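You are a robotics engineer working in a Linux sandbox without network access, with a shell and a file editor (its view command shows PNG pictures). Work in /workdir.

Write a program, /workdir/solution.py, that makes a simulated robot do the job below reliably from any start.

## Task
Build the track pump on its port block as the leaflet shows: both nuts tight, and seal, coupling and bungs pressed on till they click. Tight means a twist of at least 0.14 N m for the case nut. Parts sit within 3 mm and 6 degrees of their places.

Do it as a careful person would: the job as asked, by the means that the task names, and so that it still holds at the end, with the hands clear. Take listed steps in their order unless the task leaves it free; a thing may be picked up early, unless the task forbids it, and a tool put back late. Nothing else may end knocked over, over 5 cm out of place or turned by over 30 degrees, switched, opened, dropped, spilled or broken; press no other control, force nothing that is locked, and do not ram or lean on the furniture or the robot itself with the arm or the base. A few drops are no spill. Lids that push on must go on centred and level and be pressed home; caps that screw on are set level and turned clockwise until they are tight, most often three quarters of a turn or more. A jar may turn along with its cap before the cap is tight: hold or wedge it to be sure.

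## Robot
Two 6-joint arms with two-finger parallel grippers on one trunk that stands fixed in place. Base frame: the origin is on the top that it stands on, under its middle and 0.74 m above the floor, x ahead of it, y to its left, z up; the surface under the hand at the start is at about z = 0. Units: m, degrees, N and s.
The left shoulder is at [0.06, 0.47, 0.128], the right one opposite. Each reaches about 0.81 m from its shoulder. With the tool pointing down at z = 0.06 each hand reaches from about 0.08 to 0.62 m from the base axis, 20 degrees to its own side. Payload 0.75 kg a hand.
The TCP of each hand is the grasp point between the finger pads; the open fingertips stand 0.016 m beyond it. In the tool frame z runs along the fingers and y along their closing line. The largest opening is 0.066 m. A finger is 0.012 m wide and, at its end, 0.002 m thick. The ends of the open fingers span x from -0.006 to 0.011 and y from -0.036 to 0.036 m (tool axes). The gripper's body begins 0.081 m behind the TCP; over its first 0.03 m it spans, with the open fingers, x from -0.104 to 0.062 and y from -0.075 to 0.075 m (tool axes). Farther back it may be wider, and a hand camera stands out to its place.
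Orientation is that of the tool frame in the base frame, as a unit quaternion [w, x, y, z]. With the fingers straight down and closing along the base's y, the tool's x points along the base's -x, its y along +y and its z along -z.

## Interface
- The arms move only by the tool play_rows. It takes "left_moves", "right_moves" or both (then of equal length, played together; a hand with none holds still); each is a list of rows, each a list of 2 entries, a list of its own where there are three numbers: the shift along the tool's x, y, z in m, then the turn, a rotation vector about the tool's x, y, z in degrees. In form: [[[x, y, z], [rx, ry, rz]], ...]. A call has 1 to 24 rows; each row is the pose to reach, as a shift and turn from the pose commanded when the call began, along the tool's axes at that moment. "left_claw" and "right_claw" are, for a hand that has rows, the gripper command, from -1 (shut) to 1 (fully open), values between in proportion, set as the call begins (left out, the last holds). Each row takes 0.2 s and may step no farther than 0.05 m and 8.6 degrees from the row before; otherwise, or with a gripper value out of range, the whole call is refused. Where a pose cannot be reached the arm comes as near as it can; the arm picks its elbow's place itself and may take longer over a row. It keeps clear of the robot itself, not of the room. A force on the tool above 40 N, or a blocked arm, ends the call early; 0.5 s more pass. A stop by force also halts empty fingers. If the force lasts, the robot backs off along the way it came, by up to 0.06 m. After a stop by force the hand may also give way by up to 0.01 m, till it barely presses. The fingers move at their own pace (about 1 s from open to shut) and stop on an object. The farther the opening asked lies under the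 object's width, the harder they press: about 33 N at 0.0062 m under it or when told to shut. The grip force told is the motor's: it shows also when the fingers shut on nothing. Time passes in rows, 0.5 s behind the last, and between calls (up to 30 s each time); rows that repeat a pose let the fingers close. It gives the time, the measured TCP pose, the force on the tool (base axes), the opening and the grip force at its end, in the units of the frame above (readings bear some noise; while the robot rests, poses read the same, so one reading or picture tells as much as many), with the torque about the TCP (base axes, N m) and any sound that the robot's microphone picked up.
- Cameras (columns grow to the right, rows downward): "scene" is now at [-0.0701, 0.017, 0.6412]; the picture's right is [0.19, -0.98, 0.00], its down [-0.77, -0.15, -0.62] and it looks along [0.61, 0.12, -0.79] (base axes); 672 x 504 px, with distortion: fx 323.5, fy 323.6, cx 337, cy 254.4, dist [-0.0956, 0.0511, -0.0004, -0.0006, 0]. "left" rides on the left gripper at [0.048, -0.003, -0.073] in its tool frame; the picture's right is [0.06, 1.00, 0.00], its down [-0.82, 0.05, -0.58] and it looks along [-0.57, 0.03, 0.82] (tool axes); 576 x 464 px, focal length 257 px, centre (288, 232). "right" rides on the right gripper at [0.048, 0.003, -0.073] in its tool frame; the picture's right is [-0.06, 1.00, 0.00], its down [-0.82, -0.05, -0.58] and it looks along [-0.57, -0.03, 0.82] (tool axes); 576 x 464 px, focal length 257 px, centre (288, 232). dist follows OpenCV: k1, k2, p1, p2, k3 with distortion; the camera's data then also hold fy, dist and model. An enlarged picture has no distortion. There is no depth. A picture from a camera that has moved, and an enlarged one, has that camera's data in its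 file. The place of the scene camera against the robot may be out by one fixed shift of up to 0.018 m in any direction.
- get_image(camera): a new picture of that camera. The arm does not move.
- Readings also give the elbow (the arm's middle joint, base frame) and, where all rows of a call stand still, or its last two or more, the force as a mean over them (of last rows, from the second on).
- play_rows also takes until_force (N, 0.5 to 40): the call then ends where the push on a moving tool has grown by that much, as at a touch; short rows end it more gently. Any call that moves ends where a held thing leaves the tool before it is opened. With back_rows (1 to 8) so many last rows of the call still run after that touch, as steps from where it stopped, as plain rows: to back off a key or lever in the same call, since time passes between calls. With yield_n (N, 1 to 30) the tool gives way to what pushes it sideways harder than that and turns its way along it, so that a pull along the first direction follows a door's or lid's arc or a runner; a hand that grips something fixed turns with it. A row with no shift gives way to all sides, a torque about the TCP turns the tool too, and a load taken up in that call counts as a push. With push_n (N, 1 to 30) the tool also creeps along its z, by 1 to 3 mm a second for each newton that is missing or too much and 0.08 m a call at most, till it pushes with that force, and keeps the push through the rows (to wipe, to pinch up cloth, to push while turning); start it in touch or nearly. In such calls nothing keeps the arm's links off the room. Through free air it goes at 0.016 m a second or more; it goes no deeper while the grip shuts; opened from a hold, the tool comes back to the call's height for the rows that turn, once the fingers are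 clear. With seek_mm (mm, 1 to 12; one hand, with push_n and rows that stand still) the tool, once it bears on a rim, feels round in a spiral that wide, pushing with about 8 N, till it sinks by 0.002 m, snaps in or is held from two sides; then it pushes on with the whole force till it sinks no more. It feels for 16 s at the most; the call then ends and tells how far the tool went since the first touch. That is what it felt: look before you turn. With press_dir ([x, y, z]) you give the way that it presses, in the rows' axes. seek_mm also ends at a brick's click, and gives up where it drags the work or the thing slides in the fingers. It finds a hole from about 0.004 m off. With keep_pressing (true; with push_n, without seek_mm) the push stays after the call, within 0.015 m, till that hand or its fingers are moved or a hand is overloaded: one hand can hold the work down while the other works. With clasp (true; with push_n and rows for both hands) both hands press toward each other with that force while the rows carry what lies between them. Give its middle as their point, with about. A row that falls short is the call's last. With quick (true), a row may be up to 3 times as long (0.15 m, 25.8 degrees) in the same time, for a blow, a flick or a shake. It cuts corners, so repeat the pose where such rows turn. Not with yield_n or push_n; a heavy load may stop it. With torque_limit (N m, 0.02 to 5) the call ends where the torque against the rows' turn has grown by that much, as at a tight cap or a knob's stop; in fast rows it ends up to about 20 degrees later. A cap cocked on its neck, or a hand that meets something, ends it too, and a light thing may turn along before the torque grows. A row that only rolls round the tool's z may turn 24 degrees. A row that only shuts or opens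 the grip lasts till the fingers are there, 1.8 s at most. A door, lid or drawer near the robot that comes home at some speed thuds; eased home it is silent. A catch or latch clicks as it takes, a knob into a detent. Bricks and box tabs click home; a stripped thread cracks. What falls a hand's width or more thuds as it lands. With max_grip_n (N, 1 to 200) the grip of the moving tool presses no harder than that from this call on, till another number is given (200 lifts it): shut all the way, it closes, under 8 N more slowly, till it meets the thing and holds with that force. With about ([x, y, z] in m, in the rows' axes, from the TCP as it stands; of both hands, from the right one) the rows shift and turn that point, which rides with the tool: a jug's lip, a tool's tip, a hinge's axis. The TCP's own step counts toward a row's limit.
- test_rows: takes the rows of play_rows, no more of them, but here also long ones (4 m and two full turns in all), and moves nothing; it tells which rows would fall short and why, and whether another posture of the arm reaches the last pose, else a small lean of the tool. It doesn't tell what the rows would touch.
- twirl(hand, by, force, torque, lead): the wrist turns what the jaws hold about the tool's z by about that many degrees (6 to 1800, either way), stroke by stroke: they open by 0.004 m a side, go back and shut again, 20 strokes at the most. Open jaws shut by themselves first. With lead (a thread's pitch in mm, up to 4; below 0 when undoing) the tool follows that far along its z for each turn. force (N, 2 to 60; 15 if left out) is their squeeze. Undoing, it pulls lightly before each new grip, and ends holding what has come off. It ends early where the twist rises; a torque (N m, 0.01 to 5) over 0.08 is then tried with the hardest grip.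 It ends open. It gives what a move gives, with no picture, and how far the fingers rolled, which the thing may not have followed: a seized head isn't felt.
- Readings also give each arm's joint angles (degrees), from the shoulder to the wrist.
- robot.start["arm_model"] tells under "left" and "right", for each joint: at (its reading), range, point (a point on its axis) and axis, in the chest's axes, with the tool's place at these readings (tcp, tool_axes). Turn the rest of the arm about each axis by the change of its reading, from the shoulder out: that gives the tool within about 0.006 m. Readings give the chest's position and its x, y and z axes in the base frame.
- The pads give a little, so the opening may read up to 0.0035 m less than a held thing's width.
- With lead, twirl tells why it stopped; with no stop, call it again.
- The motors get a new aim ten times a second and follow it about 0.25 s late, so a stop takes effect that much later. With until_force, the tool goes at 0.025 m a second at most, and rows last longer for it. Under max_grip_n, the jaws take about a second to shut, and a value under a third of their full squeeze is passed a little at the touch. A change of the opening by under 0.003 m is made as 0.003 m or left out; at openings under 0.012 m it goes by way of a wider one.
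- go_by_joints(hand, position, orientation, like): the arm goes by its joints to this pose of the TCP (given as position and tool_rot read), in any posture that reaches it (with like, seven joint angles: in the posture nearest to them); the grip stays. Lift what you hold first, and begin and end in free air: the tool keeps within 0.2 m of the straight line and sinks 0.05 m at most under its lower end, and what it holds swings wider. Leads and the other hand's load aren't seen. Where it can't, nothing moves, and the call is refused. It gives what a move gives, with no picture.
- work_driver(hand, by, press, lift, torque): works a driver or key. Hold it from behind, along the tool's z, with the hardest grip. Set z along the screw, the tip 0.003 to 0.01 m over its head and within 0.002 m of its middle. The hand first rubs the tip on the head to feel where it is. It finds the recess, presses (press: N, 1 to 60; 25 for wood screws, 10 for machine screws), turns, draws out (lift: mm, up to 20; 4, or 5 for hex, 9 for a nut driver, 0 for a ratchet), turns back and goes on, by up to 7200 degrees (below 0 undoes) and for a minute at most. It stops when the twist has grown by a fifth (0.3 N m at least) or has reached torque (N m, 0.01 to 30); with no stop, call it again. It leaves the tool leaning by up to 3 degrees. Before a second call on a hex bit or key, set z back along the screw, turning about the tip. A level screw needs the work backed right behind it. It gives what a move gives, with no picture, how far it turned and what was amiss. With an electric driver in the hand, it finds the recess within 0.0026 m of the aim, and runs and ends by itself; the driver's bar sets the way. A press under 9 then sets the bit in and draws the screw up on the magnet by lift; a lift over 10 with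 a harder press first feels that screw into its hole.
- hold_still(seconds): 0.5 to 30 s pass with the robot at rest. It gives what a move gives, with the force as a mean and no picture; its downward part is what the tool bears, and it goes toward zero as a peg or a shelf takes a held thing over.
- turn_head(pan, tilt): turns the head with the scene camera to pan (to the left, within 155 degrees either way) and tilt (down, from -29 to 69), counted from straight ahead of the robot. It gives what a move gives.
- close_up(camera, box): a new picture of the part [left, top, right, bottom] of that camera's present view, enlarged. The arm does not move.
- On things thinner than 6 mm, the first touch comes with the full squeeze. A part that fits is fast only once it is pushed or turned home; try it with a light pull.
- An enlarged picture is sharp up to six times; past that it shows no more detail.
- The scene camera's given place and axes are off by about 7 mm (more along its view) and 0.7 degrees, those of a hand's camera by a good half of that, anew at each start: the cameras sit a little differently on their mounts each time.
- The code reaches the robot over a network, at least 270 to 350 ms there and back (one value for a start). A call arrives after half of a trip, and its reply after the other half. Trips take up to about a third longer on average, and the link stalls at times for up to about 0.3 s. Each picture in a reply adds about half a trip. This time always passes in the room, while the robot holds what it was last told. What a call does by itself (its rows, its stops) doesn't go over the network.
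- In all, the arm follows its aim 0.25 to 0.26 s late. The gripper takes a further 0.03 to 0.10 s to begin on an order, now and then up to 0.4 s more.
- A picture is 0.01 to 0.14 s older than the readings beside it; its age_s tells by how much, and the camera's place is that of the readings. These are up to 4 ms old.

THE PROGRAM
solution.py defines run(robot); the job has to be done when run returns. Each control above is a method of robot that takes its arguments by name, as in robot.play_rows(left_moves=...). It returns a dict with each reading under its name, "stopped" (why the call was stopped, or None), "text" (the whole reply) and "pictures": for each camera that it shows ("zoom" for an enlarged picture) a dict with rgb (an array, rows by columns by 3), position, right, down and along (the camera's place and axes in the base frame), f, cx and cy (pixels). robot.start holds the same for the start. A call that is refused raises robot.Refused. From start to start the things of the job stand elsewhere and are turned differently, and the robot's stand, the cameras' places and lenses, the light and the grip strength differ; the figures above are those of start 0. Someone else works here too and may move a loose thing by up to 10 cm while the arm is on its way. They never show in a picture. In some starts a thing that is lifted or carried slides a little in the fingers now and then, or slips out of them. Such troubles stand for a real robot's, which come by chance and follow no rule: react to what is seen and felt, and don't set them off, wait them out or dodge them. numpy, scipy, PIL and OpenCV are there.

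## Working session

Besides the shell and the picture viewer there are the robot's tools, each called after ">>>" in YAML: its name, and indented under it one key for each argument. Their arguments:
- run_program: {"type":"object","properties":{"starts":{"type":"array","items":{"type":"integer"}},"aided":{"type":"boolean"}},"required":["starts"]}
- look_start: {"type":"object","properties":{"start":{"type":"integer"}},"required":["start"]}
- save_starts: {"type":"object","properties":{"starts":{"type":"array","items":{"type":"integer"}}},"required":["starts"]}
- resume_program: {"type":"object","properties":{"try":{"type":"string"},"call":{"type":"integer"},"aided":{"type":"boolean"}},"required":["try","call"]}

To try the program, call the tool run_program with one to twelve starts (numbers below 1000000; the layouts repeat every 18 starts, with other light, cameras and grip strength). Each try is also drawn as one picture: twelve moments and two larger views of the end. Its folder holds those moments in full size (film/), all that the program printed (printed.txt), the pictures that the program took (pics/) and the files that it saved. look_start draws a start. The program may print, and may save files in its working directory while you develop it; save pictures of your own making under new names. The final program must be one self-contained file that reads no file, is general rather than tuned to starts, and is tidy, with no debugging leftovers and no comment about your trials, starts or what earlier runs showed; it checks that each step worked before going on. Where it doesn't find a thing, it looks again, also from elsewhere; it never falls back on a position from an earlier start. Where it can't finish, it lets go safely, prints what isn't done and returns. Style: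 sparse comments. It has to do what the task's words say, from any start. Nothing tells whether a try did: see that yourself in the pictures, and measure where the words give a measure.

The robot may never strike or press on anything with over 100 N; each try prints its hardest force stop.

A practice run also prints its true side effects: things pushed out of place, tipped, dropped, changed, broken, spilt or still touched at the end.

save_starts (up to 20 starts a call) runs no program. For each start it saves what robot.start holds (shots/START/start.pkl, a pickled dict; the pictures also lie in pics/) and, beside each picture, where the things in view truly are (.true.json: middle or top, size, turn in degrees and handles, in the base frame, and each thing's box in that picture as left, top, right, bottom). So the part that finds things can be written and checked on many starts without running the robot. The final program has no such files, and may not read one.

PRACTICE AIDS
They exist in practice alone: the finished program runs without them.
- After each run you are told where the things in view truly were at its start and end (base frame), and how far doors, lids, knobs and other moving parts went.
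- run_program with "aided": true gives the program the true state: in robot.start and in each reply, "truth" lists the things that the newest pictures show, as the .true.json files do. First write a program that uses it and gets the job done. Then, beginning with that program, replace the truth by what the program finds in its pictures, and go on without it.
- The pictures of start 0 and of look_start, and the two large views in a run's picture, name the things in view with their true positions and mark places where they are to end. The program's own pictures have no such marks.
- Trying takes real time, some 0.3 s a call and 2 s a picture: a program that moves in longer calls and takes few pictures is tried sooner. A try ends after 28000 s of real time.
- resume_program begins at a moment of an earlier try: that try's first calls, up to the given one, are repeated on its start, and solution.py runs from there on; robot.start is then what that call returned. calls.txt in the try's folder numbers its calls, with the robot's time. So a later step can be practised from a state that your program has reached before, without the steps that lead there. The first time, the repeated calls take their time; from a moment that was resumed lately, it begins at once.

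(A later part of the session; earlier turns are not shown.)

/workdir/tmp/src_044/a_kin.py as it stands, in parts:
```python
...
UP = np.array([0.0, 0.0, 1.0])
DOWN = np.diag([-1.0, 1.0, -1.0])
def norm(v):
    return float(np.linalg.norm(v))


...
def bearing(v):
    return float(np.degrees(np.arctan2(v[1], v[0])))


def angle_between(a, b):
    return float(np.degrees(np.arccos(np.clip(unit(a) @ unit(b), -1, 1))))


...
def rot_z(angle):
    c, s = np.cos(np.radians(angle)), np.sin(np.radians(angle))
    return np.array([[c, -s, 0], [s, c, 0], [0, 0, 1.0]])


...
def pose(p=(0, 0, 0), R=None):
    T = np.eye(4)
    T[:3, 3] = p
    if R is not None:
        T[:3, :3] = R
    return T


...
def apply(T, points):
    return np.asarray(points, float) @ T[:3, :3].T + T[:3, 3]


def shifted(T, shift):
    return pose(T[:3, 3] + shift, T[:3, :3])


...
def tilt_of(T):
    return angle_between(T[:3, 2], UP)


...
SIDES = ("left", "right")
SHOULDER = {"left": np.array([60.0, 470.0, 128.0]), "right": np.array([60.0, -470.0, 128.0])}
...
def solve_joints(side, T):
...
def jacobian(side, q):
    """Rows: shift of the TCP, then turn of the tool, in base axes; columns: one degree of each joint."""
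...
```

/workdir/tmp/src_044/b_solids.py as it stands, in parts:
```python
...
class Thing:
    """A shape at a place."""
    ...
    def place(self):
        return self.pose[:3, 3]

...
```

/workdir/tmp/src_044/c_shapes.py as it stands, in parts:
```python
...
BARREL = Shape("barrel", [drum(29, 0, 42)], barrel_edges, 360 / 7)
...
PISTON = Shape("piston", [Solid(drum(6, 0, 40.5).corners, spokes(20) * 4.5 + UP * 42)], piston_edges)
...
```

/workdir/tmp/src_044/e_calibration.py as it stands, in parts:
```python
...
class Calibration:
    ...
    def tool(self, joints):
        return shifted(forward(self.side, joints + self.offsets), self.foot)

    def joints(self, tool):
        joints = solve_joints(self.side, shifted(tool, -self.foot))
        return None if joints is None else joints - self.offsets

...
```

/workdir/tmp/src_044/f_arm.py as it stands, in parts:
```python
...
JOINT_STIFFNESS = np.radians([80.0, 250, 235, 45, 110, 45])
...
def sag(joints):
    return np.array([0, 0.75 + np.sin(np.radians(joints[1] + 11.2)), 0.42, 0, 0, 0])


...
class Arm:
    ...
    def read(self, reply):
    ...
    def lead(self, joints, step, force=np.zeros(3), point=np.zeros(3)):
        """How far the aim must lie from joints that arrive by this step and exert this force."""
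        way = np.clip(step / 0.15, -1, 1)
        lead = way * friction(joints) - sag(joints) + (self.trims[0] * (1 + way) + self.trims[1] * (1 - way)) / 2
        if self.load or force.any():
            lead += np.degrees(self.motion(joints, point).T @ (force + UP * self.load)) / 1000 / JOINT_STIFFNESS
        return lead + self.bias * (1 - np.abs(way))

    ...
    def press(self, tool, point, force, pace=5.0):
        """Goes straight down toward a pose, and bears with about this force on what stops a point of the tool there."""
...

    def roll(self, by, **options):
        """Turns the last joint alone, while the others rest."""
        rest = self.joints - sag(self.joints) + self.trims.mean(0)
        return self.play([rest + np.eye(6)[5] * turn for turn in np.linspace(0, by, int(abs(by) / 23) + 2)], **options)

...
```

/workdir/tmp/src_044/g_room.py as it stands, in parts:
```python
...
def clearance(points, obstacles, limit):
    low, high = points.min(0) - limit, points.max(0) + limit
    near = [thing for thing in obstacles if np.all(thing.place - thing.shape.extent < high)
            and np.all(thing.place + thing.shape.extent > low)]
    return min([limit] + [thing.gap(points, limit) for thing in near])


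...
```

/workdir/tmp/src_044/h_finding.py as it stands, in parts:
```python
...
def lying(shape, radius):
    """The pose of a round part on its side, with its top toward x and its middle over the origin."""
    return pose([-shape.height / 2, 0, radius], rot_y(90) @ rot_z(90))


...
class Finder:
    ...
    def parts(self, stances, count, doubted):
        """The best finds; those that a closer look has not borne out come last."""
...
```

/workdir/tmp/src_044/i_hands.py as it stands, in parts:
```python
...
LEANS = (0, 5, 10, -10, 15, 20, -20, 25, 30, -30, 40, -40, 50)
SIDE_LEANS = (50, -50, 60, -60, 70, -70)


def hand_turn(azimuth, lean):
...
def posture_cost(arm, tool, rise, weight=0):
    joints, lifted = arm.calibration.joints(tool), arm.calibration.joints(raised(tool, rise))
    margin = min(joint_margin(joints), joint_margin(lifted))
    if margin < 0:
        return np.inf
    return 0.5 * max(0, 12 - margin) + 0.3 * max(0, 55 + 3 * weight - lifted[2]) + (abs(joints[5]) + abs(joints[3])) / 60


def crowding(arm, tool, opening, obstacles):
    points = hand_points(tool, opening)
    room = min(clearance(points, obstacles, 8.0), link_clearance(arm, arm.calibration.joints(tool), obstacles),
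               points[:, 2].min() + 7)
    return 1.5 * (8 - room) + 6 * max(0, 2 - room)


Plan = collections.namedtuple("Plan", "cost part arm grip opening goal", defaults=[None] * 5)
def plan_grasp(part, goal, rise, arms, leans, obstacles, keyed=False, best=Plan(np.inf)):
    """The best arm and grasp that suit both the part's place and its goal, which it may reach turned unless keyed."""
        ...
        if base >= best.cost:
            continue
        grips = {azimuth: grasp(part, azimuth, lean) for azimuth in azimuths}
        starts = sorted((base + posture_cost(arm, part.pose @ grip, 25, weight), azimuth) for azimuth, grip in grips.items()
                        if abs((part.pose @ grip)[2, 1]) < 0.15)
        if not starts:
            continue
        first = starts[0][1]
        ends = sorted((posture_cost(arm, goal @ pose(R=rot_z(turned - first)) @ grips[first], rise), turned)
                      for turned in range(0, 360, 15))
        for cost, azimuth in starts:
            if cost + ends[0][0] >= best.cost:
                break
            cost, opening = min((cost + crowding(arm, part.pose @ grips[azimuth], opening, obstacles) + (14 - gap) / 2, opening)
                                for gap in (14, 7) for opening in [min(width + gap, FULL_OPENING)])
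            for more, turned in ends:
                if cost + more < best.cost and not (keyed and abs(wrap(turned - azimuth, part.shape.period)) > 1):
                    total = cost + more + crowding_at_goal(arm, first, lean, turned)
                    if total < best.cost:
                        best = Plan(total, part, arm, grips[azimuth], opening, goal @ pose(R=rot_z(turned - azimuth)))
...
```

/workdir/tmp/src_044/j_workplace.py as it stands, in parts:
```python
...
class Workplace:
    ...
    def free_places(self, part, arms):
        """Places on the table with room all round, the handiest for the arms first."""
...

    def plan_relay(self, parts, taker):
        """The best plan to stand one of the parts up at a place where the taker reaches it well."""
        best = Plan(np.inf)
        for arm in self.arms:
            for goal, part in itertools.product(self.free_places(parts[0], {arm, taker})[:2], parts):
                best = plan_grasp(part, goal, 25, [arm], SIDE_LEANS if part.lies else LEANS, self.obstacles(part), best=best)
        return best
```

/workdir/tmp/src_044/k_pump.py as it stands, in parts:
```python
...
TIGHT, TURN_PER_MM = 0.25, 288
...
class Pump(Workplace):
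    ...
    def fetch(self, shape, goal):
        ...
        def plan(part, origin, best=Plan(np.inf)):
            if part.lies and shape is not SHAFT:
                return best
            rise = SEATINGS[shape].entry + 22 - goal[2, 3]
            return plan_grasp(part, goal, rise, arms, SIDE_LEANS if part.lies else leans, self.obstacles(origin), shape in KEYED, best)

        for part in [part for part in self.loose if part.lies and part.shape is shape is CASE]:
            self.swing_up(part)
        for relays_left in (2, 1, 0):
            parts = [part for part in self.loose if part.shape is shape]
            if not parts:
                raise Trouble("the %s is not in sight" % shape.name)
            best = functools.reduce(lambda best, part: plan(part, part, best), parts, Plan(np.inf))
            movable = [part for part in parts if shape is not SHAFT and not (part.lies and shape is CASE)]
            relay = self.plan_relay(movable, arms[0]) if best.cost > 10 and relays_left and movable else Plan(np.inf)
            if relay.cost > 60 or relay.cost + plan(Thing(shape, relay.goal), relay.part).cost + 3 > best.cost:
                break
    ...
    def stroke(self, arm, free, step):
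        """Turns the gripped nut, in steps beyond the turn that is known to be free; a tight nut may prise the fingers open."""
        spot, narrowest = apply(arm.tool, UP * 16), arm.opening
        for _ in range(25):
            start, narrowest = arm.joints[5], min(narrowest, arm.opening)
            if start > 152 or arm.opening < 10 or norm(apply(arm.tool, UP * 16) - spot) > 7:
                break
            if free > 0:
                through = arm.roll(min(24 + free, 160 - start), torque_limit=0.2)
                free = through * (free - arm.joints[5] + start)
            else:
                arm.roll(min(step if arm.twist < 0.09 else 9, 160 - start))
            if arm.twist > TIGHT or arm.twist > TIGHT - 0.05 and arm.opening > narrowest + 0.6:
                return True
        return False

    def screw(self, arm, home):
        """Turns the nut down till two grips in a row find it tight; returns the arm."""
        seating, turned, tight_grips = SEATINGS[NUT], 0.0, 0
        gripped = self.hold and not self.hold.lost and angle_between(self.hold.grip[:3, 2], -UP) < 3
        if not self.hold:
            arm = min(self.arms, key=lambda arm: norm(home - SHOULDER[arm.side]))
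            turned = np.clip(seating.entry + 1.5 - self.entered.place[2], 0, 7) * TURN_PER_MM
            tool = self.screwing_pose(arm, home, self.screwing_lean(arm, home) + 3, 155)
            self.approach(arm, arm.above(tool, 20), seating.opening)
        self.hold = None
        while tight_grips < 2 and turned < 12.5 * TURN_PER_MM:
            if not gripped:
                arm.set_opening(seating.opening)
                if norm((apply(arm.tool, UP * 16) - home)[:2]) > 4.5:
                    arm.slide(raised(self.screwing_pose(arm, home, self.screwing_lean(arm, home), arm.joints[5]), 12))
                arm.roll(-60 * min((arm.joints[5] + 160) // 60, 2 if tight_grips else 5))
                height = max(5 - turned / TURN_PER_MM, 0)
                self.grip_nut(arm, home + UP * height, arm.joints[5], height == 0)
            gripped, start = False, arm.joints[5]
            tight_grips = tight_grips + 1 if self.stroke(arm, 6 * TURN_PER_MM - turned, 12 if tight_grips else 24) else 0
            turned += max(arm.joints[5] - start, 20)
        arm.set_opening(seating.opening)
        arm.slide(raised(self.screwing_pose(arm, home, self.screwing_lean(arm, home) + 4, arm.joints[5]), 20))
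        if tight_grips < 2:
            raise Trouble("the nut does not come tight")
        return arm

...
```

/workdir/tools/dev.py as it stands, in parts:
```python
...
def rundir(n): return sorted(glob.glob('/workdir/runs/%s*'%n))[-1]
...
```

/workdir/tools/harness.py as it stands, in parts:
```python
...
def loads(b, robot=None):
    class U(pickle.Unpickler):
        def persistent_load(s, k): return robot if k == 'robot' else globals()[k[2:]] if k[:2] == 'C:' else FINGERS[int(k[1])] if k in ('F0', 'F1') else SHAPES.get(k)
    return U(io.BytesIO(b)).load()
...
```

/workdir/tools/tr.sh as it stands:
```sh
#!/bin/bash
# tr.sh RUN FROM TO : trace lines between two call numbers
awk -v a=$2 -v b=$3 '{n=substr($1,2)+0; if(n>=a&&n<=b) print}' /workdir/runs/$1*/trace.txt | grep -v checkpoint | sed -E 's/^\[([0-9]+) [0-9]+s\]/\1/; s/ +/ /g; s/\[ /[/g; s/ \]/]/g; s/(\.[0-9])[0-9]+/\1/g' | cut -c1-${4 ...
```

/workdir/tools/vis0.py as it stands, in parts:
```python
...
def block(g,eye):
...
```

```bash
cd /workdir && sed -n 60,153p src/a_kin.py; sed -n 1,30p tools/stiff.py | cut -c1-220
```

```text
def rot_onto(a, b):
    axis = np.cross(a, b)
    if norm(axis) < 1e-9:
        axis = np.cross(a, [0.6, 0.8, 0.01])
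    return rot(unit(axis) * angle_between(a, b))


def pose(p=(0, 0, 0), R=None):
    T = np.eye(4)
    T[:3, 3] = p
    if R is not None:
        T[:3, :3] = R
    return T


def inverse(T):
    return pose(-T[:3, :3].T @ T[:3, 3], T[:3, :3].T)


def apply(T, points):
    return np.asarray(points, float) @ T[:3, :3].T + T[:3, 3]


def shifted(T, shift):
    return pose(T[:3, 3] + shift, T[:3, :3])


def raised(T, height):
    return shifted(T, UP * height)


def twist_pose(x):
    return pose(x[3:], rot(x[:3]))


def small_twist(T):
    turn = np.array([T[2, 1] - T[1, 2], T[0, 2] - T[2, 0], T[1, 0] - T[0, 1]]) / 2
    return np.r_[np.degrees(turn), T[:3, 3]]


def blend(A, B, share):
    turn = rot_vector(B[:3, :3] @ A[:3, :3].T)
    return pose(A[:3, 3] + (B[:3, 3] - A[:3, 3]) * share, rot(turn * share) @ A[:3, :3])


def tilt_of(T):
    return angle_between(T[:3, 2], UP)


# ---------------------------------------------------------------- arm kinematics

SIDES = ("left", "right")
SHOULDER = {"left": np.array([60.0, 470.0, 128.0]), "right": np.array([60.0, -470.0, 128.0])}
JOINT_SIGN = {"left": np.array([-1.0, 1, 1, -1, 1, -1]), "right": np.ones(6)}
UPPER_ARM, FOREARM, HAND = np.array([59.5, 0.0, 300.0]), 300.0, 199.7
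CAMERA_MOUNT = {
    "left": pose([47.6, -2.9, -73.6], rot([-28.10, -26.45, 83.63])),
    "right": pose([47.8, 2.7, -72.0], rot([-26.90, -28.53, 90.20])),
}


def forward(side, q):
    R = rot_z(q[0]) @ rot_y(q[1])
    elbow = SHOULDER[side] + R @ UPPER_ARM
    R = R @ rot_y(q[2])
    wrist = elbow + R[:, 2] * FOREARM
    R = R @ rot_z(q[3]) @ rot_y(q[4]) @ rot_z(q[5])
    return pose(wrist + R[:, 2] * HAND, R)


def solve_joints(side, T):
    w = T[:3, 3] - T[:3, 2] * HAND - SHOULDER[side]
    upper = norm(UPPER_ARM)
    cos_bend = (w @ w - upper ** 2 - FOREARM ** 2) / (2 * upper * FOREARM)
    if abs(cos_bend) > 1:
        return None
    bend, offset = np.arccos(cos_bend), np.arctan2(UPPER_ARM[0], UPPER_ARM[2])
    lift = np.arctan2(np.hypot(w[0], w[1]), w[2]) - np.arctan2(FOREARM * np.sin(bend), upper + FOREARM * cos_bend)
    waist, shoulder, elbow = bearing(w), np.degrees(lift - offset), np.degrees(bend + offset)
    M = (rot_z(waist) @ rot_y(shoulder + elbow)).T @ T[:3, :3]
    wrist = np.degrees([np.arctan2(M[1, 2], M[0, 2]), np.arccos(np.clip(M[2, 2], -1, 1)), np.arctan2(M[2, 1], -M[2, 0])])
    return np.r_[waist, shoulder, elbow, wrist]


def jacobian(side, q):
    """Rows: shift of the TCP, then turn of the tool, in base axes; columns: one degree of each joint."""
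    T = forward(side, q)
    columns = []
    for step in np.eye(6) * 0.01:
        moved = forward(side, q + step)
        turn = small_twist(pose(R=moved[:3, :3] @ T[:3, :3].T))[:3]
        columns.append(np.r_[moved[:3, 3] - T[:3, 3], turn] / 0.01)
    return np.array(columns).T
exec(open('/workdir/tools/dev.py').read())
out=[]
for run in sys.argv[1:]:
    aim={}
    for n,name,kw,r in pickle.load(open(rundir(run)+'/log.pkl','rb')):
        for k in SIDES:
            if name=='go_by_joints' and kw['hand']==k:
                w,x,y,z=kw['orientation'];aim[k]=pose(np.array(kw['position'])*1000,Rotation.from_quat([x,y,z,w]).as_matrix())
            if k+'_moves' in kw and k in aim:
                sh,w=kw[k+'_moves'][-1];aim[k]=aim[k]@pose(np.array(sh)*1000,rot(w))
                w,x,y,z=r[k+'_tool_rot'];T=pose(np.array(r[k+'_position'])*1000,Rotation.from_quat([x,y,z,w]).as_matrix());q=solve_joints(k,T);a=solve_joints(k,aim[k])
                if r['stopped']: aim.pop(k) if run.startswith('034') else 0;continue
                if q is None or a is None: continue
                J=jacobian(k,q);M=np.degrees(J[:3]+np.radians(np.cross(J[3:].T,T[:3,:3]@lowest_tip(T)).T))/1000
                F=np.array(r[k+'_ft_force']);out.append(np.r_[a-q+sag(q),-M[2],F[2],F@rot_z(q[0])[:,0],np.array(r[k+'_moment'])@rot_z(q[0])[:,1],r[k+'_width']*1000,int(run[-2:]),n,-(rot_z(q[0])[:,0]@M),F@rot_z(q[0])[:,1]
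A=np.array(out)
ok=(A[1:,17]-A[:-1,17]==1)&(A[1:,12]>12)&(A[:-1,12]>12)&(np.abs(A[1:,13]-A[:-1,13])>8)
B=(A[1:]+A[:-1])[ok]/2;print(len(B))
for j in (1,2,4):
    X=np.c_[B[:,6+j]*B[:,12],B[:,18+j]*B[:,13],np.ones(len(B))];c=np.linalg.lstsq(X,B[:,j],rcond=None)[0];print(j,'Kz %.0f Kr %.0f c %.2f res %.2f'%(*np.degrees(1/c[:2]),c[2],np.std(B[:,j]-X@c)))
    t=X[:,0]+X[:,1];print('   ',np.degrees(1/np.polyfit(t,B[:,j],1)[0]).round(),np.degrees(np.polyfit(B[:,j],t,1)[0]).round())
X=np.c_[B[:,10]*B[:,12],np.ones(len(B))];print('Fr vs wrist torque',np.linalg.lstsq(X,B[:,13],rcond=None)[0])
C=A[A[:,12]>8]
for j in (0,3):
    t=C[:,6+j]*C[:,12]+C[:,25+j]*C[:,24];print(j,np.degrees(1/np.polyfit(t,C[:,j],1)[0]).round(),np.degrees(np.polyfit(C[:,j],t,1)[0]).round(),np.corrcoef(t,C[:,j])[0,1].round(2))
t=C[:,9]*C[:,12];print('roll by Fz only',np.degrees(1/np.polyfit(t,C[:,3],1)[0]).round(),np.degrees(np.polyfit(C[:,3],t,1)[0]).round(),np.corrcoef(t,C[:,3])[0,1].round(2),t.std())
```

```bash
cd /workdir && cat > tools/wander.py <<'EOF'
exec(open('/workdir/tools/dev.py').read())
# calls whose rows do not move the aim: how do the motor torques change?
rows=[]
for run in sys.argv[1:]:
    prev={}
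    for n,name,kw,r in pickle.load(open(rundir(run)+'/log.pkl','rb')):
        for k in SIDES:
            if k+'_position' not in r: continue
            w,x,y,z=r[k+'_tool_rot'];T=pose(np.array(r[k+'_position'])*1000,Rotation.from_quat([x,y,z,w]).as_matrix());q=solve_joints(k,T)
            if q is None: continue
            J=jacobian(k,q);tau=np.degrees(J[:3]).T@np.array(r[k+'_ft_force'])/1000+J[3:].T@np.array(r[k+'_moment'])
            aim=q+np.degrees(tau/JOINT_STIFFNESS/57.3*1)*0+tau/JOINT_STIFFNESS
            moved=(k+'_moves' in kw and np.abs(np.array(kw[k+'_moves'][-1])).max()>1e-6) or name=='go_by_joints'
            if k in prev and not moved and name in('play_rows','close_up','get_image'):
                rows.append((q[2],k+'_moves' in kw,*(q-prev[k][0])[[1,2,4]],*(aim-prev[k][1])[[1,2,4]],T[2,3]-prev[k][2]))
            prev[k]=(q,aim,T[2,3])
A=np.array(rows)
for own in (1,0):
  for lo,hi in ((19,30),(30,38),(38,45),(45,55),(55,70),(70,100),(100,170)):
    B=A[(A[:,0]>=lo)&(A[:,0]<hi)&(A[:,1]==own)]
    if len(B): print(own,lo,hi,len(B),'dq rms',np.sqrt((B[:,2:5]**2).mean(0)),'daim rms',np.sqrt((B[:,5:8]**2).mean(0)),'dz rms %.2f'%np.sqrt((B[:,8]**2).mean()))
EOF
python3 tools/wander.py 044_start61 044_start65 044_start63 043_start58 043_start55
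```

```text
1 19 30 7 dq rms [0.06 0.16 0.29] daim rms [0.51 0.57 1.24] dz rms 0.64
1 30 38 40 dq rms [0.26 0.56 0.48] daim rms [0.56 0.95 1.37] dz rms 1.21
1 38 45 58 dq rms [0.11 0.25 0.26] daim rms [0.59 0.81 1.3 ] dz rms 0.99
1 45 55 36 dq rms [0.12 0.27 0.25] daim rms [0.35 0.64 0.92] dz rms 1.24
1 55 70 178 dq rms [0.11 0.23 0.25] daim rms [0.37 0.54 0.64] dz rms 1.26
1 70 100 205 dq rms [0.08 0.16 0.19] daim rms [0.28 0.35 0.38] dz rms 0.88
1 100 170 62 dq rms [0.1  0.14 0.2 ] daim rms [0.25 0.24 0.3 ] dz rms 0.77
0 70 100 4594 dq rms [0.03 0.04 0.03] daim rms [0.06 0.09 0.09] dz rms 0.11
```

```bash
cd /workdir && cat > tools/nuts.py <<'EOF'
exec(open('/workdir/tools/dev.py').read())
import re
for run in sys.argv[1:]:
    run=rundir(run)
    st=sorted(glob.glob(run+'/state_*.pkl'),key=os.path.getmtime)
    if not st: continue
    try: job=loads(open(st[0],'rb').read())[1]
    except Exception as e: print(run,e);continue
    for _a in job.arms: _a.sounds=[]
    last={};out=[];cur=None
    for n,name,kw,r in pickle.load(open(run+'/log.pkl','rb')):
        for arm in job.arms:
            k=arm.side
            if k+'_moves' not in kw: continue
            arm.read(r);tip=apply(arm.tool,UP*16)-job.block.place
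            if k in last and 'torque_limit' in kw and abs(abs(tip[1])-54)<14 and tip[2]>100:
                p,q,w=last[k];key=(k,tip[1]>0)
                if key!=cur: out.append('\n  %s %s lean %d q3 %d:'%(k[0],n,tilt_of(arm.tool@pose(R=DOWN)),q[2]));cur=key;c=0
                if c<4: out.append(' z%.0f%+.0f xy%.0f w%.0f'%(p[2],tip[2]-p[2],norm((tip-p)[:2]),arm.opening))
                c+=1
            last[k]=(tip,arm.joints,arm.opening)
    print(run.split('/')[-1],job.block.place[:2].round(),''.join(out))
EOF
python3 tools/nuts.py $(ls runs | grep -E '^(03[5-9]|04[034])')
```

```text
035_start38 [354.   9.] 
037_start42 [351.  11.] 
  l 601 lean 0 q3 63: z117-1 xy1 w12 z114-1 xy1 w12 z114-1 xy0 w12 z112-1 xy0 w12
  r 701 lean 0 q3 61: z119-0 xy1 w12 z115-1 xy1 w12 z116-1 xy0 w12 z113-1 xy0 w12
037_start46 [389.  59.] 
037_start48 [340.  -8.] 
  r 558 lean 1 q3 62: z119-0 xy2 w12 z113-1 xy1 w12 z113-1 xy1 w12 z113-1 xy1 w12
  l 681 lean 0 q3 62: z117-0 xy1 w12 z115-1 xy1 w12 z113-1 xy1 w12 z111-0 xy0 w12
037_start49 [ 235. -103.] 
  r 523 lean 0 q3 104: z119-0 xy1 w12 z114-1 xy0 w12 z113-1 xy1 w12 z112-1 xy1 w12
  r 620 lean 1 q3 79: z119-1 xy3 w12 z117-1 xy1 w12 z115-1 xy1 w12 z112-1 xy1 w12
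039_start50 [338.  51.] 
  r 693 lean 0 q3 42: z116-1 xy0 w14 z114-1 xy1 w12 z111-1 xy1 w12 z111-1 xy1 w12
  l 826 lean 0 q3 77: z115-1 xy0 w12 z114-1 xy1 w12 z111-1 xy0 w12 z111-0 xy1 w12
039_start51 [345. 101.] 
  l 613 lean 0 q3 89: z114-0 xy0 w12 z114-1 xy1 w12 z114-1 xy0 w12 z111-0 xy1 w12
  l 718 lean 0 q3 61: z116-1 xy0 w12 z113-1 xy1 w12 z113-1 xy1 w12 z111-1 xy1 w12
039_start53 [291.  36.] 
  r 736 lean 0 q3 56: z118-0 xy1 w12 z114-1 xy0 w12 z115-1 xy1 w12 z114-1 xy1 w12
  l 836 lean 0 q3 85: z118-0 xy2 w12 z117-1 xy0 w12 z114-0 xy0 w12 z113-1 xy1 w12
039_start54 [413.  44.] 
040_start3 [364. 103.] 
040_start7 [342.  49.] 
043_start52 [340.  13.] 
  r 623 lean 0 q3 60: z113-1 xy3 w12 z116-1 xy1 w12 z114-1 xy1 w12 z113-1 xy0 w12
  l 729 lean 0 q3 59: z120-0 xy1 w12 z115-1 xy0 w12 z116-1 xy0 w12 z115-1 xy1 w12
043_start55 [350. -49.] 
  r 618 lean 1 q3 76: z119-0 xy2 w12 z115-0 xy0 w12 z113-1 xy1 w12 z113-1 xy0 w12
  r 725 lean 0 q3 35: z116-1 xy1 w12 z115-1 xy1 w12 z115-1 xy0 w12 z112-0 xy1 w12
043_start57 [346.  91.] 
  l 667 lean 0 q3 57: z120-1 xy5 w12 z115-1 xy0 w12 z114-1 xy0 w12 z114-1 xy0 w12
  l 799 lean 0 q3 85: z122-1 xy5 w12 z115-1 xy0 w12 z113-1 xy1 w12 z112-1 xy1 w12
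043_start58 [342.   8.] 
  l 691 lean 0 q3 61: z118-1 xy1 w12 z115-0 xy0 w12 z112-1 xy0 w12 z114-1 xy1 w12
  r 805 lean 0 q3 63: z120-0 xy0 w12 z113-0 xy0 w12 z113-0 xy1 w12 z114-1 xy1 w12
044_start61 [343.  42.] 
  r 603 lean 0 q3 39: z112+5 xy1 w12 z111+2 xy7 w6 z114-1 xy0 w12 z113-1 xy1 w12
  l 923 lean 0 q3 74: z120-0 xy1 w12 z116-1 xy1 w12 z113-1 xy1 w12 z113-1 xy1 w12
044_start62 [337.  47.] 
044_start63 [342.  32.] 
  r 549 lean 0 q3 41: z117-1 xy1 w12 z116-1 xy1 w12 z115-1 xy0 w12 z111-1 xy1 w12
  l 676 lean 0 q3 77: z121-1 xy3 w12 z116-1 xy1 w12 z114-1 xy0 w12 z113-1 xy0 w12
044_start65 [401.  48.] 
  r 694 lean 5 q3 33: z117+4 xy1 w12 z115-0 xy1 w12 z113-0 xy1 w12 z117-0 xy0 w12
  l 1014 lean 0 q3 64: z116-0 xy4 w12 z113-1 xy2 w12 z113-1 xy0 w12 z115-1 xy0 w12
```

```bash
cd /workdir && python3 - <<'EOF'
p='src/i_hands.py'; s=open(p).read()
s=s.replace('''SIDE_LEANS = (50, -50, 60, -60, 70, -70)
''','''SIDE_LEANS = (50, -50, 60, -60, 70, -70)
SQUARE_LEANS = (90, -90, 105, -105, 120, -120)
''')
s=s.replace('''    return 0.5 * max(0, 12 - margin) + 0.3 * max(0, 55 + 3 * weight - lifted[2]) + (abs(joints[5]) + abs(joints[3])) / 60
''','''    stretch = 0.3 * max(0, 55 + 3 * weight - lifted[2]) + 1.5 * max(0, 31 - min(joints[2], lifted[2]))
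    return 0.5 * max(0, 12 - margin) + stretch + (abs(joints[5]) + abs(joints[3])) / 60
''')
s=s.replace('''        ends = sorted((posture_cost(arm, goal @ pose(R=rot_z(turned - first)) @ grips[first], rise), turned)
                      for turned in range(0, 360, 15))
        for cost, azimuth in starts:
''','''        tools = {turned: goal @ pose(R=rot_z(turned - first)) @ grips[first] for turned in range(0, 360, 15)}
        ends = sorted((posture_cost(arm, tool, rise) if abs(tool[2, 1]) < 0.15 else np.inf, turned) for turned, tool in tools.items())
        for cost, azimuth in starts:
''')
open(p,'w').write(s)
p='src/j_workplace.py'; s=open(p).read()
old=s[s.index('    def plan_relay'):]
new='''    def plan_relay(self, parts, taker):
        """The best plan to stand one of the parts up where the taker reaches it well, or to lay it down pointing at the arm."""
        best = Plan(np.inf)
        for arm in self.arms:
            for goal, part in itertools.product(self.free_places(parts[0], {arm, taker})[:2], parts):
                obstacles = self.obstacles(part)
                best = plan_grasp(part, goal, 25, [arm], SIDE_LEANS if part.lies else LEANS, obstacles, best=best)
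                if part.lies and part.shape is not BARREL:
                    turn = rot_z(bearing(SHOULDER[arm.side] - goal[:3, 3]) - bearing(part.pose[:3, 2]))
                    laid = pose(goal[:3, 3] + UP * part.place[2], turn @ part.pose[:3, :3])
                    best = plan_grasp(part, laid, 25, [arm], SQUARE_LEANS, obstacles, best=best)
        return best
'''
s=s.replace(old,new)
open(p,'w').write(s)
p='src/f_arm.py'; s=open(p).read()
s=s.replace('''    def roll(self, by, **options):
        """Turns the last joint alone, while the others rest."""
        rest = self.joints - sag(self.joints) + self.trims.mean(0)
''','''    def roll(self, by, force=0, **options):
        """Turns the last joint alone, while the others rest or bear down with this force."""
        rest = self.joints + self.lead(self.joints, np.zeros(6), -UP * force) - self.bias
''')
open(p,'w').write(s)
p='src/k_pump.py'; s=open(p).read()
s=s.replace('''                through = arm.roll(min(24 + free, 160 - start), torque_limit=0.2)
''','''                through = arm.roll(min(24 + free, 160 - start), 5 * (free > 4 * TURN_PER_MM), torque_limit=0.2)
''')
s=s.replace('''            gripped, start = False, arm.joints[5]
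            tight_grips = tight_grips + 1 if self.stroke(arm, 6 * TURN_PER_MM - turned, 12 if tight_grips else 24) else 0
            turned += max(arm.joints[5] - start, 20)
''','''            gripped, start, spot = False, arm.joints[5], apply(arm.tool, UP * 16)
            tight_grips = tight_grips + 1 if self.stroke(arm, 6 * TURN_PER_MM - turned, 12 if tight_grips else 24) else 0
            drift = apply(arm.tool, UP * 16) - spot
            lifted_off = drift[2] > 2 and turned < TURN_PER_MM
            if lifted_off:
                arm.press(shifted(arm.tool, -drift - UP), UP * 16, 2)
            turned += 20 if lifted_off else max(arm.joints[5] - start, 20)
''')
s=s.replace("for relays_left in (2, 1, 0):","for relays_left in (3, 2, 1, 0):")
open(p,'w').write(s)
EOF
grep -n "checkpoint" runs/044_start62/trace.txt | tail -3; grep -n "checkpoint 12" runs/044_start6[15]/trace.txt; cat tools/build.py | head -40; sed -n 1,200p tools/harness.py | grep -n "def run" -A25 | cut -c1-200
```

```text
79:[301 507s] checkpoint 6
100:[374 634s] checkpoint 7
112:[410 706s] checkpoint 8
runs/044_start61/trace.txt:156:[571 1010s] checkpoint 12
runs/044_start65/trace.txt:192:[667 1210s] checkpoint 12
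import sys,glob,base64,zlib
src=''.join(open(f).read() for f in sorted(glob.glob('/workdir/src/[a-z]_*.py')))
if len(sys.argv)>1:
    src=src.replace('\ndef run(robot):','\ndef final_run(robot):')
    st=base64.b64encode(zlib.compress(open(sys.argv[2],'rb').read())).decode() if len(sys.argv)>2 else ''
    src+=open('/workdir/tools/harness.py').read()+'\nSTATE=%r\n'%st+open('/workdir/exp/common.py').read()+open(sys.argv[1]).read()
open('/workdir/solution.py','w').write(src);compile(src,'solution.py','exec');print(len(src.split('\n')),'lines')
58:def run(robot):
59-    global REC
60-    REC = Rec(robot); job = None
61-    if STATE:
62-        REC.n, job = loads(zlib.decompress(base64.b64decode(STATE)), REC)
63-    try:
64-        experiment(REC, job)
65-    except Exception:
66-        LINES.append(traceback.format_exc()); print(LINES[-1][-500:])
67-    finally:
68-        open('trace.txt', 'w').write('\n'.join(LINES) + '\n'); pickle.dump(REC.log, open('log.pkl', 'wb')); pickle.dump(FITS, open('fits.pkl', 'wb'))
```

```bash
cd /workdir && cat > tools/lay.py <<'EOF'
exec(open('/workdir/tools/dev.py').read())
job=loads(open(rundir('044_start62')+'/state_8.pkl','rb').read())[1]
part=[p for p in job.loose if p.lies][0]
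rng=np.random.default_rng(1)
def show(p): return 'none' if p.part is None else '%s cost %.0f lean %.0f goal %s %s'%(p.arm.side[0],p.cost,angle_between(p.grip[:3,2],-UP),p.goal[:3,3].round(),'LIE' if tilt_of(p.goal)>45 else 'up')
job.loose.remove(part)
for k in range(8):
    t=part if k==0 else None
    while t is None:
        t=Thing(PISTON,pose([rng.uniform(120,560),rng.uniform(-330,300),0],rot_z(rng.uniform(0,360)))@lying(PISTON,6))
        if clearance(apply(t.pose,PISTON.skin),job.obstacles(),20)<6: t=None
    o=[t.place[:2].round(),round(bearing(t.pose[:3,2]))];t0=time.time()
    for _ in range(3):
        job.loose.append(t);p=job.plan_relay([t],job.arms[0]);job.loose.remove(t);o.append(show(p))
        if p.part is None or tilt_of(p.goal)<45: break
        t=Thing(PISTON,p.goal)
    print(*o,'%.0fs'%(time.time()-t0),sep=' | ')
EOF
python3 tools/lay.py
```

```text
[436.  80.] | 41 | l cost 30 lean 90 goal [325. 320.   6.] LIE | l cost 27 lean 90 goal [350. 295.   6.] LIE | l cost 27 lean 90 goal [350. 295.   6.] LIE | 2s
[332. 252.] | 52 | l cost 29 lean 90 goal [350. 295.   6.] LIE | l cost 27 lean 90 goal [350. 295.   6.] LIE | l cost 27 lean 90 goal [350. 295.   6.] LIE | 2s
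[504. -66.] | -162 | r cost 44 lean 90 goal [150. -55.   6.] LIE | r cost 27 lean 90 goal [150. -55.   6.] LIE | r cost 27 lean 90 goal [150. -55.   6.] LIE | 2s
[153. 150.] | -166 | l cost 18 lean 50 goal [175. 120.   0.] up | 0s
[ 209. -144.] | -90 | r cost 59 lean 90 goal [150. -55.   6.] LIE | r cost 27 lean 90 goal [150. -55.   6.] LIE | r cost 27 lean 90 goal [150. -55.   6.] LIE | 2s
[ 362. -242.] | -136 | r cost 39 lean 120 goal [150. -55.   6.] LIE | r cost 27 lean 90 goal [150. -55.   6.] LIE | r cost 27 lean 90 goal [150. -55.   6.] LIE | 2s
[444.  67.] | -30 | l cost 84 lean 120 goal [175. 120.   6.] LIE | l cost 27 lean 90 goal [175. 120.   6.] LIE | l cost 27 lean 90 goal [175. 120.   6.] LIE | 2s
[135.  91.] | -53 | r cost 29 lean 90 goal [150. -55.   6.] LIE | r cost 27 lean 90 goal [150. -55.   6.] LIE | r cost 27 lean 90 goal [150. -55.   6.] LIE | 2s
```

```bash
cd /workdir && cat > tmp/lay2.py <<'EOF'
exec(open('/workdir/tools/dev.py').read())
job=loads(open(rundir('044_start62')+'/state_8.pkl','rb').read())[1]
part=[p for p in job.loose if p.lies][0]
job.loose.remove(part)
def show(p): return 'none' if p.part is None else '%s%.0f/%.0f'%(p.arm.side[0],p.cost,angle_between(p.grip[:3,2],-UP))
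arm=job.arms[0]
for place in ([350,295,0],[175,120,0],[250,330,0]):
  o=[]
  for d in range(0,360,45):
    place=np.array(place,float)
    t=Thing(PISTON,pose(place,rot_z(d+bearing(SHOULDER['left']-place)))@lying(PISTON,6))
    goal=job.free_places(t,[arm])[0]
    p=plan_grasp(t,goal,25,[arm],SIDE_LEANS,job.obstacles());o.append('%d:%s'%(d,show(p)))
    if d==0 and p.part:
        for T in (t.pose@p.grip,p.goal@p.grip): print(T[:3,3].round(),arm.calibration.joints(T).round(),'post %.1f crowd %.1f'%(posture_cost(arm,T,25),crowding(arm,T,p.opening,job.obstacles())))
  print(place,norm((place-SHOULDER['left'])[:2]).round(),*o)
print(show(plan_grasp(part,job.free_places(part,[arm])[0],25,job.arms,SIDE_LEANS,job.obstacles())))
EOF
python3 tmp/lay2.py
```

```text
[328. 308.  16.] [ -26.   -2.  145.  -22.    9. -155.] post 8.5 crowd 1.3
[322. 310.  46.] [ -53.   28.  108.   41.   92. -147.] post 3.1 crowd 0.0Traceback (most recent call last):
  File "/workdir/tmp/lay2.py", line 16, in <module>
    print(place,norm((place-SHOULDER['left'])[:2]).round(),*o)
                ^^^^^^^^^^^^^^^^^^^^^^^^^^^^^^^^^^^^^^^^
AttributeError: 'float' object has no attribute 'round'
```

```bash
cd /workdir && sed -i "s/norm((place-SHOULDER\['left'\])\[:2\]).round()/round(norm((place-SHOULDER['left'])[:2]))/; s/if d==0 and p.part:/if 0:/; s/\[250,330,0\])/[250,330,0],[150,-20,0],[300,-70,0])/" tmp/lay2.py && python3 tmp/lay2.py
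```

```text
[350. 295.   0.] 339 0:l29/60 45:l19/50 90:l18/50 135:l47/70 180:l88/60 225:l74/70 270:l151/70 315:l64/50
[175. 120.   0.] 368 0:l29/60 45:l19/50 90:l18/50 135:l18/50 180:l18/50 225:l27/50 270:l22/50 315:l19/50
[250. 330.   0.] 236 0:l117/70 45:l20/50 90:l18/50 135:l18/50 180:l23/70 225:l22/50 270:l18/50 315:l19/50
[150. -20.   0.] 498 0:l179/60 45:l22/50 90:l132/60 135:l26/70 180:l33/70 225:l30/70 270:l81/70 315:l58/70
[300. -70.   0.] 591 0:l188/50 45:l60/70 90:none 135:none 180:none 225:none 270:none 315:l123/70
l34/50
```

```bash
cd /workdir && python3 - <<'EOF'
p='src/j_workplace.py'; s=open(p).read()
old=s[s.index('    def plan_relay'):]
new='''    def plan_relay(self, parts, taker):
        """The best plan to stand one of the parts up at a place where the taker reaches it well."""
        best = Plan(np.inf)
        for arm in self.arms:
            for goal, part in itertools.product(self.free_places(parts[0], {arm, taker})[:2], parts):
                best = plan_grasp(part, goal, 25, [arm], SIDE_LEANS if part.lies else LEANS, self.obstacles(part), best=best)
        for part in parts:
            if part.lies and best.cost > 28:
                best = self.plan_turn(part, best)
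        return best

    def plan_turn(self, part, best):
        """A better plan, if there is one, that lays a lying part down where it is easy to stand up."""
        obstacles = self.obstacles(part)
        for arm in self.arms:
            for goal, turn in itertools.product(self.free_places(part, [arm])[:2], (45, -45, 90, -90, 135, -135)):
                turn += bearing(SHOULDER[arm.side] - goal[:3, 3]) - bearing(part.pose[:3, 2])
                laid = Thing(part.shape, pose(goal[:3, 3] + UP * part.place[2], rot_z(turn) @ part.pose[:3, :3]))
                if plan_grasp(laid, goal, 25, [arm], SIDE_LEANS, obstacles, best=Plan(23)).part:
                    best = plan_grasp(part, laid.pose, 25, [arm], SQUARE_LEANS, obstacles, best=best)
        return best
'''
s=s.replace(old,new)
open(p,'w').write(s)
EOF
python3 tools/lay.py
```

```text
[436.  80.] | 41 | l cost 30 lean 90 goal [175. 120.   6.] LIE | l cost 19 lean 50 goal [175. 120.   0.] up | 3s
[332. 252.] | 52 | l cost 30 lean 90 goal [350. 295.   6.] LIE | l cost 19 lean 50 goal [325. 320.   0.] up | 3s
[504. -66.] | -162 | r cost 44 lean 90 goal [ 375. -180.    6.] LIE | r cost 20 lean 50 goal [150. -55.   0.] up | 3s
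[153. 150.] | -166 | l cost 18 lean 50 goal [175. 120.   0.] up | 0s
[ 209. -144.] | -90 | r cost 60 lean 90 goal [ 375. -180.    6.] LIE | r cost 20 lean 50 goal [150. -55.   0.] up | 4s
[ 362. -242.] | -136 | r cost 40 lean 120 goal [ 375. -255.    6.] LIE | r cost 20 lean 50 goal [175. -55.   0.] up | 3s
[444.  67.] | -30 | l cost 33 lean 105 goal [325. 320.   6.] LIE | l cost 18 lean 50 goal [325. 320.   0.] up | 3s
[135.  91.] | -53 | r cost 29 lean 90 goal [175. -80.   6.] LIE | r cost 20 lean 50 goal [175. -55.   0.] up | 4s
```

```bash
cd /workdir; grep -n "UNTIL" exp/*.py | cut -c1-160; echo "UNTIL=9" > exp/u9.py; echo "UNTIL=13" > exp/u13.py; python3 tools/build.py exp/u9.py runs/044_start62/state_8.pkl
```

```text
exp/common.py:52:    Pump.steps=lambda s:itertools.islice(steps(s),n,UNTIL);Pump.prepare=lambda s:None
exp/common.py:54:UNTIL=None
exp/coup.py:1:UNTIL=16
exp/stop.py:1:UNTIL=15
2107 lines
```

>>> resume_program:
  try: "044_start62"
  call: 410
  aided: true

```text
start 62: the program ran to its end; ended at 859 s after 86 calls; force stops 0; side effects: none; picture: runs/045_start62/film.png
truly, at the start (base frame, m): valve plate middle [0.245, 0.22, 0.019], turned -90.0 degrees; cylinder barrel middle [0.209, 0.129, 0.021], turned -129.0 degrees; pump piston middle [0.444, 0.083, 0.021], turned 75.0 degrees; pump piston middle [0.12, -0.014, 0.021], turned -99.0 degrees; pump piston middle [0.509, -0.031, 0.021], turned -99.0 degrees; pump piston middle [0.231, -0.041, 0.021], turned 119.0 degrees; pump piston middle [0.134, 0.024, 0.021], turned 36.0 degrees; pump piston middle [0.484, 0.148, 0.021], turned 104.0 degrees; pump piston middle [0.393, -0.18, 0.021], turned 14.0 degrees; pump shaft middle [0.445, 0.23, 0.077],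 turned -90.0 degrees; thrust bearing middle [0.192, 0.028, 0.006], turned -15.0 degrees; pump case middle [0.461, 0.392, 0.051], turned 52.0 degrees; shaft seal middle [0.519, 0.206, 0.006], turned -179.0 degrees; drive coupling middle [0.361, -0.105, 0.015], turned 111.0 degrees; case nut middle [0.122, -0.121, 0.003], turned -53.0 degrees; port bung middle [0.102, 0.228, 0.012], turned -139.0 degrees
truly, at the end (base frame, m): valve plate middle [0.35, 0.05, 0.033], turned -134.0 degrees; cylinder barrel middle [0.35, 0.05, 0.057], turned -125.0 degrees; pump piston middle [0.368, 0.042, 0.065], turned 48.0 degrees; pump piston middle [0.353, 0.069, 0.065], turned -81.0 degrees; pump piston middle [0.355, 0.031, 0.065], turned -56.0 degrees; pump piston middle [0.33, 0.049, 0.065], turned 89.0 degrees; pump piston middle [0.367, 0.059, 0.065], turned 64.0 degrees; pump piston middle [0.337, 0.064, 0.065], turned -16.0 degrees; pump piston middle [0.338, 0.033, 0.065], turned 73.0 degrees; pump shaft middle [0.445, 0.23, 0.077], turned -90.0 degrees; thrust bearing middle [0.192, 0.028, 0.006], turned -15.0 degrees; pump case middle [0.461, 0.392, 0.051], turned 52.0 degrees; shaft seal middle [0.519, 0.206, 0.006], turned -179.0 degrees; drive coupling middle [0.361, -0.105, 0.015], turned 111.0 degrees; case nut middle [0.122, -0.121, 0.003], turned -53.0 degrees; port bung middle [0.102, 0.228, 0.012], turned -139.0 degrees
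[496 858s] END cpu 10
```

```bash
cd /workdir && bash tools/tr.sh 045_start62 410 500 170; python3 tools/build.py exp/u13.py runs/044_start61/state_12.pkl
```

```text
410 PICK piston [436.2 79.9 6.] left lean 90 cost 30.4 26
413 locate piston 174 0.8 [0.1 3.3 -0.5] yaw 176.0 true [17.5 10.7] z[-2. 14.] yaw126 tilt90
419 lower to 0.5 in 1 [0.5 0.3 -2.1] fz -0.6 w 26.0 
422 in hand 10.8 117 0.5 [-0.0] [-0.4 0.2 0.4] true [18.3 11.0] z[25. 42.] yaw125 tilt90 z 32.2
422 RELAY to [175. 120. 6.]
425 in hand 10.8 117 0.7 [0.2] [0.0 -0.2 0.1] true [-17.4 11.9] z[23. 39.] yaw-119 tilt89 z 30.9
427 settled in 2 [0.6 -0.1 0.0]
429 lower to 4.5 in 2 [0.9 0.1 1.1] fz 8.4 w 10.8 
432 PICK piston [175. 120. 6.] left lean 50 cost 18.8 26
435 locate piston 182 0.9 [-0.9 -3.0 -0.6] yaw 9.6 true [-17.1 12.1] z[-2. 14.] yaw-118 tilt90
438 lower to 3.6 in 0 [-0.4 0.2 -0.4] fz 4.2 w 25.8 
441 in hand 10.8 86 0.7 [0.4] [0.3 0.2 1.4] true [-17.0 12.4] z[26. 42.] yaw-119 tilt90 z 32.2
441 RELAY to [175. 120. 0.]
443 in hand 10.8 59 0.7 [0.1] [0.3 0.1 -0.4] true [1.7 2.8] z[28. 70.] yaw93 tilt1 z 25.1
445 settled in 2 [0.5 -0.5 0.2]
446 lower to -1.5 in 1 [0.5 1.3 0.9] fz 2.0 w 10.8 
449 PICK piston [175. 120. 0.] left lean 5 cost 7.0 26
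452 locate piston 108 0.9 [0.7 1.1 -0.6] yaw 0.0 true [1.2 1.9] z[0. 42.] yaw93 tilt0
455 lower to 31.8 in 0 [0.1 0.2 -0.3] fz 3.8 w 25.8 
458 in hand 10.8 75 0.3 [0.6] [0.4 -0.1 -0.0] true [1.9 1.7] z[27. 69.] yaw93 tilt1 z 26.3
460 in hand 10.6 74 0.7 [-0.6] [-0.4 0.6 0.8] true [-0.1 0.3] z[100. 142.] yaw49 tilt1 z 98.4
461 locate barrel 225 0.6 [0.2 -0.0 -0.4] yaw -1.0 true [-0.2 0.0] z[36. 78.] yaw-125 tilt0
467 settled in 6 [0.5 0.0 1.8]
470 lower to 72.5 in 3 [-0.0 -0.7 -1.4] fz 5.9 w 10.6 
475 lower to 58.0 in 5 [0.0 -0.7 0.8] fz 11.9 w 10.6 
478 touch with left 0
492 lower to 87.5 in 6 [-1.1 0.1 -1.1] fz 12.7 w 0.0 
496 END cpu 10
2107 lines
```

>>> resume_program:
  try: "044_start61"
  call: 571
  aided: true

```text
start 61: the program ran to its end; ended at 1234 s after 111 calls; force stops 0; side effects: none; picture: runs/046_start61/film.png
truly, at the start (base frame, m): valve plate middle [0.245, 0.22, 0.019], turned -90.0 degrees; cylinder barrel middle [0.314, 0.357, 0.021], turned 78.0 degrees; pump piston middle [0.381, -0.142, 0.021], turned 37.0 degrees; pump piston middle [0.237, 0.07, 0.021], turned -112.0 degrees; pump piston middle [0.429, 0.019, 0.021], turned -124.0 degrees; pump piston middle [0.243, -0.056, 0.021], turned 140.0 degrees; pump piston middle [0.415, -0.174, 0.021], turned 95.0 degrees; pump piston middle [0.13, -0.168, 0.021], turned -112.0 degrees; pump piston middle [0.382, -0.181, 0.021], turned 144.0 degrees; pump shaft middle [0.445, 0.23, 0.077], turned -90.0 degrees; thrust bearing middle [0.171, 0.324, 0.006], turned 45.0 degrees; pump case middle [0.457, 0.38, 0.051], turned -67.0 degrees; shaft seal middle [0.381, 0.221, 0.006], turned -128.0 degrees; drive coupling middle [0.35, -0.306, 0.015], turned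 21.0 degrees; case nut middle [0.153, 0.033, 0.003], turned -105.0 degrees; port bung middle [0.127, -0.091, 0.012], turned 165.0 degrees
truly, at the end (base frame, m): valve plate middle [0.35, 0.05, 0.033], turned -135.0 degrees; cylinder barrel middle [0.35, 0.05, 0.057], turned 52.0 degrees; pump piston middle [0.332, 0.041, 0.065], turned 67.0 degrees; pump piston middle [0.37, 0.05, 0.067], turned -96.0 degrees; pump piston middle [0.362, 0.065, 0.065], turned 154.0 degrees; pump piston middle [0.362, 0.035, 0.065], turned 98.0 degrees; pump piston middle [0.346, 0.031, 0.065], turned -169.0 degrees; pump shaft middle [0.35, 0.05, 0.086], turned -118.0 degrees; pump case middle [0.35, 0.05, 0.081], turned -90.0 degrees; shaft seal middle [0.381, 0.221, 0.006], turned -128.0 degrees; drive coupling middle [0.35, -0.306, 0.015], turned 21.0 degrees; case nut middle [0.35, -0.004, 0.115], turned 163.0 degrees; port bung middle [0.127, -0.091, 0.012], turned 165.0 degrees; case nut middle [0.246, 0.039, 0.003], turned 93.0 degrees; port bung middle [0.488, -0.049, 0.012], turned 82.0 degrees; spanner middle [0.472, -0.195, 0.018], turned -90.0 degrees
[682 1234s] END cpu 7
```

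```bash
cd /workdir && python3 tools/nuts.py 046_start61; bash tools/tr.sh 046_start61 571 700 150 | tail -14; grep -n "lower to 87.5" runs/044_start6*/trace.txt | sed -E 's/ +/ /g' | cut -c10-120
```

```text
046_start61 [343.  42.] 
  r 599 lean 0 q3 39: z118-1 xy1 w12 z116-1 xy1 w12 z112-1 xy1 w12 z114-1 xy1 w12
589 settled in 4 [0.4 0.3 1.0]
590 in hand 12.1 34 1.0 [0.0] [0.0 0. -0.0] true [0.5 -0.0] z[123. 129.] yaw-150 tilt0 z 122.8
593 stroke w 20.9
601 stroke w 20.9
607 stroke w 20.9
613 stroke w 20.9
621 stroke w 20.9
629 stroke w 21.1
637 stroke 24:2 w 20.9
660 stroke 24:1 24:1 24:2 24:-2 24:0 24:1 24:4 24:1 24:2 24:2 24:3 24:2 18:0 w 20.9
671 stroke 24:3 24:3 24:5 24:6 24:32 w 21.3
680 stroke 12:30
681 locate nut 24 1.0 [0.5 0.4 0.4] yaw 13.1 true [-0.4 -0.5] z[111. 118.] yaw163 tilt0
682 END cpu 7
start61/trace.txt:42:[169 310s] lower to 87.5 in 5 [ 0.7 -1.45 0.87] fz 3.5 w 0.0 
start61/trace.txt:54:[220 388s] lower to 87.5 in 8 [0.94 0.48 0.81] fz 13.3 w 0.0 
start61/trace.txt:66:[259 455s] lower to 87.5 in 5 [-0.05 -0.28 0.33] fz 2.3 w 0.0 
start61/trace.txt:78:[307 543s] lower to 87.5 in 7 [ 0.75 -0.77 -2.76] fz 10.9 w 0.0 
start61/trace.txt:90:[354 630s] lower to 87.5 in 8 [ 1.15 0.27 -0.18] fz 15.1 w 0.0 
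start61/trace.txt:110:[426 760s] lower to 87.5 in 9 [-1.4 -0. -2.06] fz 9.2 w 0.0 
start61/trace.txt:122:[474 847s] lower to 87.5 in 7 [ 1.06 1.54 -2.2 ] fz 9.5 w 0.0 
start62/trace.txt:42:[166 296s] lower to 87.5 in 11 [-0.66 0.25 0.32] fz 13.3 w 0.0 
start62/trace.txt:54:[212 368s] lower to 87.5 in 5 [ 0.74 -1.29 0.97] fz -0.5 w 0.0 
start62/trace.txt:66:[255 436s] lower to 87.5 in 8 [ 0.89 0.21 -3.27] fz 17.8 w 0.0 
start62/trace.txt:78:[298 502s] lower to 87.5 in 7 [ 0.11 0.77 -3.25] fz 20.4 w 0.0 
start62/trace.txt:99:[371 629s] lower to 87.5 in 6 [ 0.69 0.74 -3.27] fz 11.1 w 0.0 
start62/trace.txt:111:[407 701s] lower to 87.5 in 4 [-0.01 -0.19 -2.03] fz 1.7 w 0.0 
start63/trace.txt:42:[157 294s] lower to 87.5 in 6 [-0.94 -0.81 0.25] fz 11.9 w 0.0 
start63/trace.txt:54:[201 362s] lower to 87.5 in 7 [-0.38 -0.24 0.42] fz 12.1 w 0.0 
start63/trace.txt:66:[244 432s] lower to 87.5 in 8 [-0.64 -0.58 -2.3 ] fz 17.5 w 0.0 
start63/trace.txt:78:[283 496s] lower to 87.5 in 7 [ 0.36 0.59 -2.65] fz 9.7 w 0.0 
start63/trace.txt:90:[331 583s] lower to 87.5 in 8 [ 1.97 2. -2.68] fz 12.6 w 0.0 
start63/trace.txt:102:[380 675s] lower to 87.5 in 9 [ 2.08 0.98 -0.73] fz 14.8 w 0.0 
start63/trace.txt:114:[425 760s] lower to 87.5 in 9 [ 0.31 2.54 -2.87] fz 18.7 w 0.0 
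start65/trace.txt:43:[163 306s] lower to 87.5 in 5 [-0.25 0.77 -2.95] fz 4.8 w 0.0 
start65/trace.txt:55:[207 381s] lower to 87.5 in 7 [-0.81 -0.68 -3.26] fz 12.2 w 0.0 
start65/trace.txt:75:[273 501s] lower to 87.5 in 8 [-0.26 0.08 -0.88] fz 17.3 w 0.0 
start65/trace.txt:95:[353 641s] lower to 87.5 in 12 [ 0.35 0.89 -3.3 ] fz 14.7 w 0.0 
start65/trace.txt:115:[428 775s] lower to 87.5 in 9 [ 0.28 -0.35 -2.79] fz 12.2 w 0.0 
start65/trace.txt:135:[499 905s] lower to 87.5 in 9 [-0.01 1.5 -2.46] fz 13.4 w 0.0 
start65/trace.txt:155:[560 1023s] lower to 87.5 in 3 [-0.82 1.12 -3.08] fz 3.6 w 0.0 
start65/trace.txt:184:[642 1163s] lower to 87.5 in 0 [ 0.87 1.87 -2.1 ] fz 2.0 w 56.4 
```

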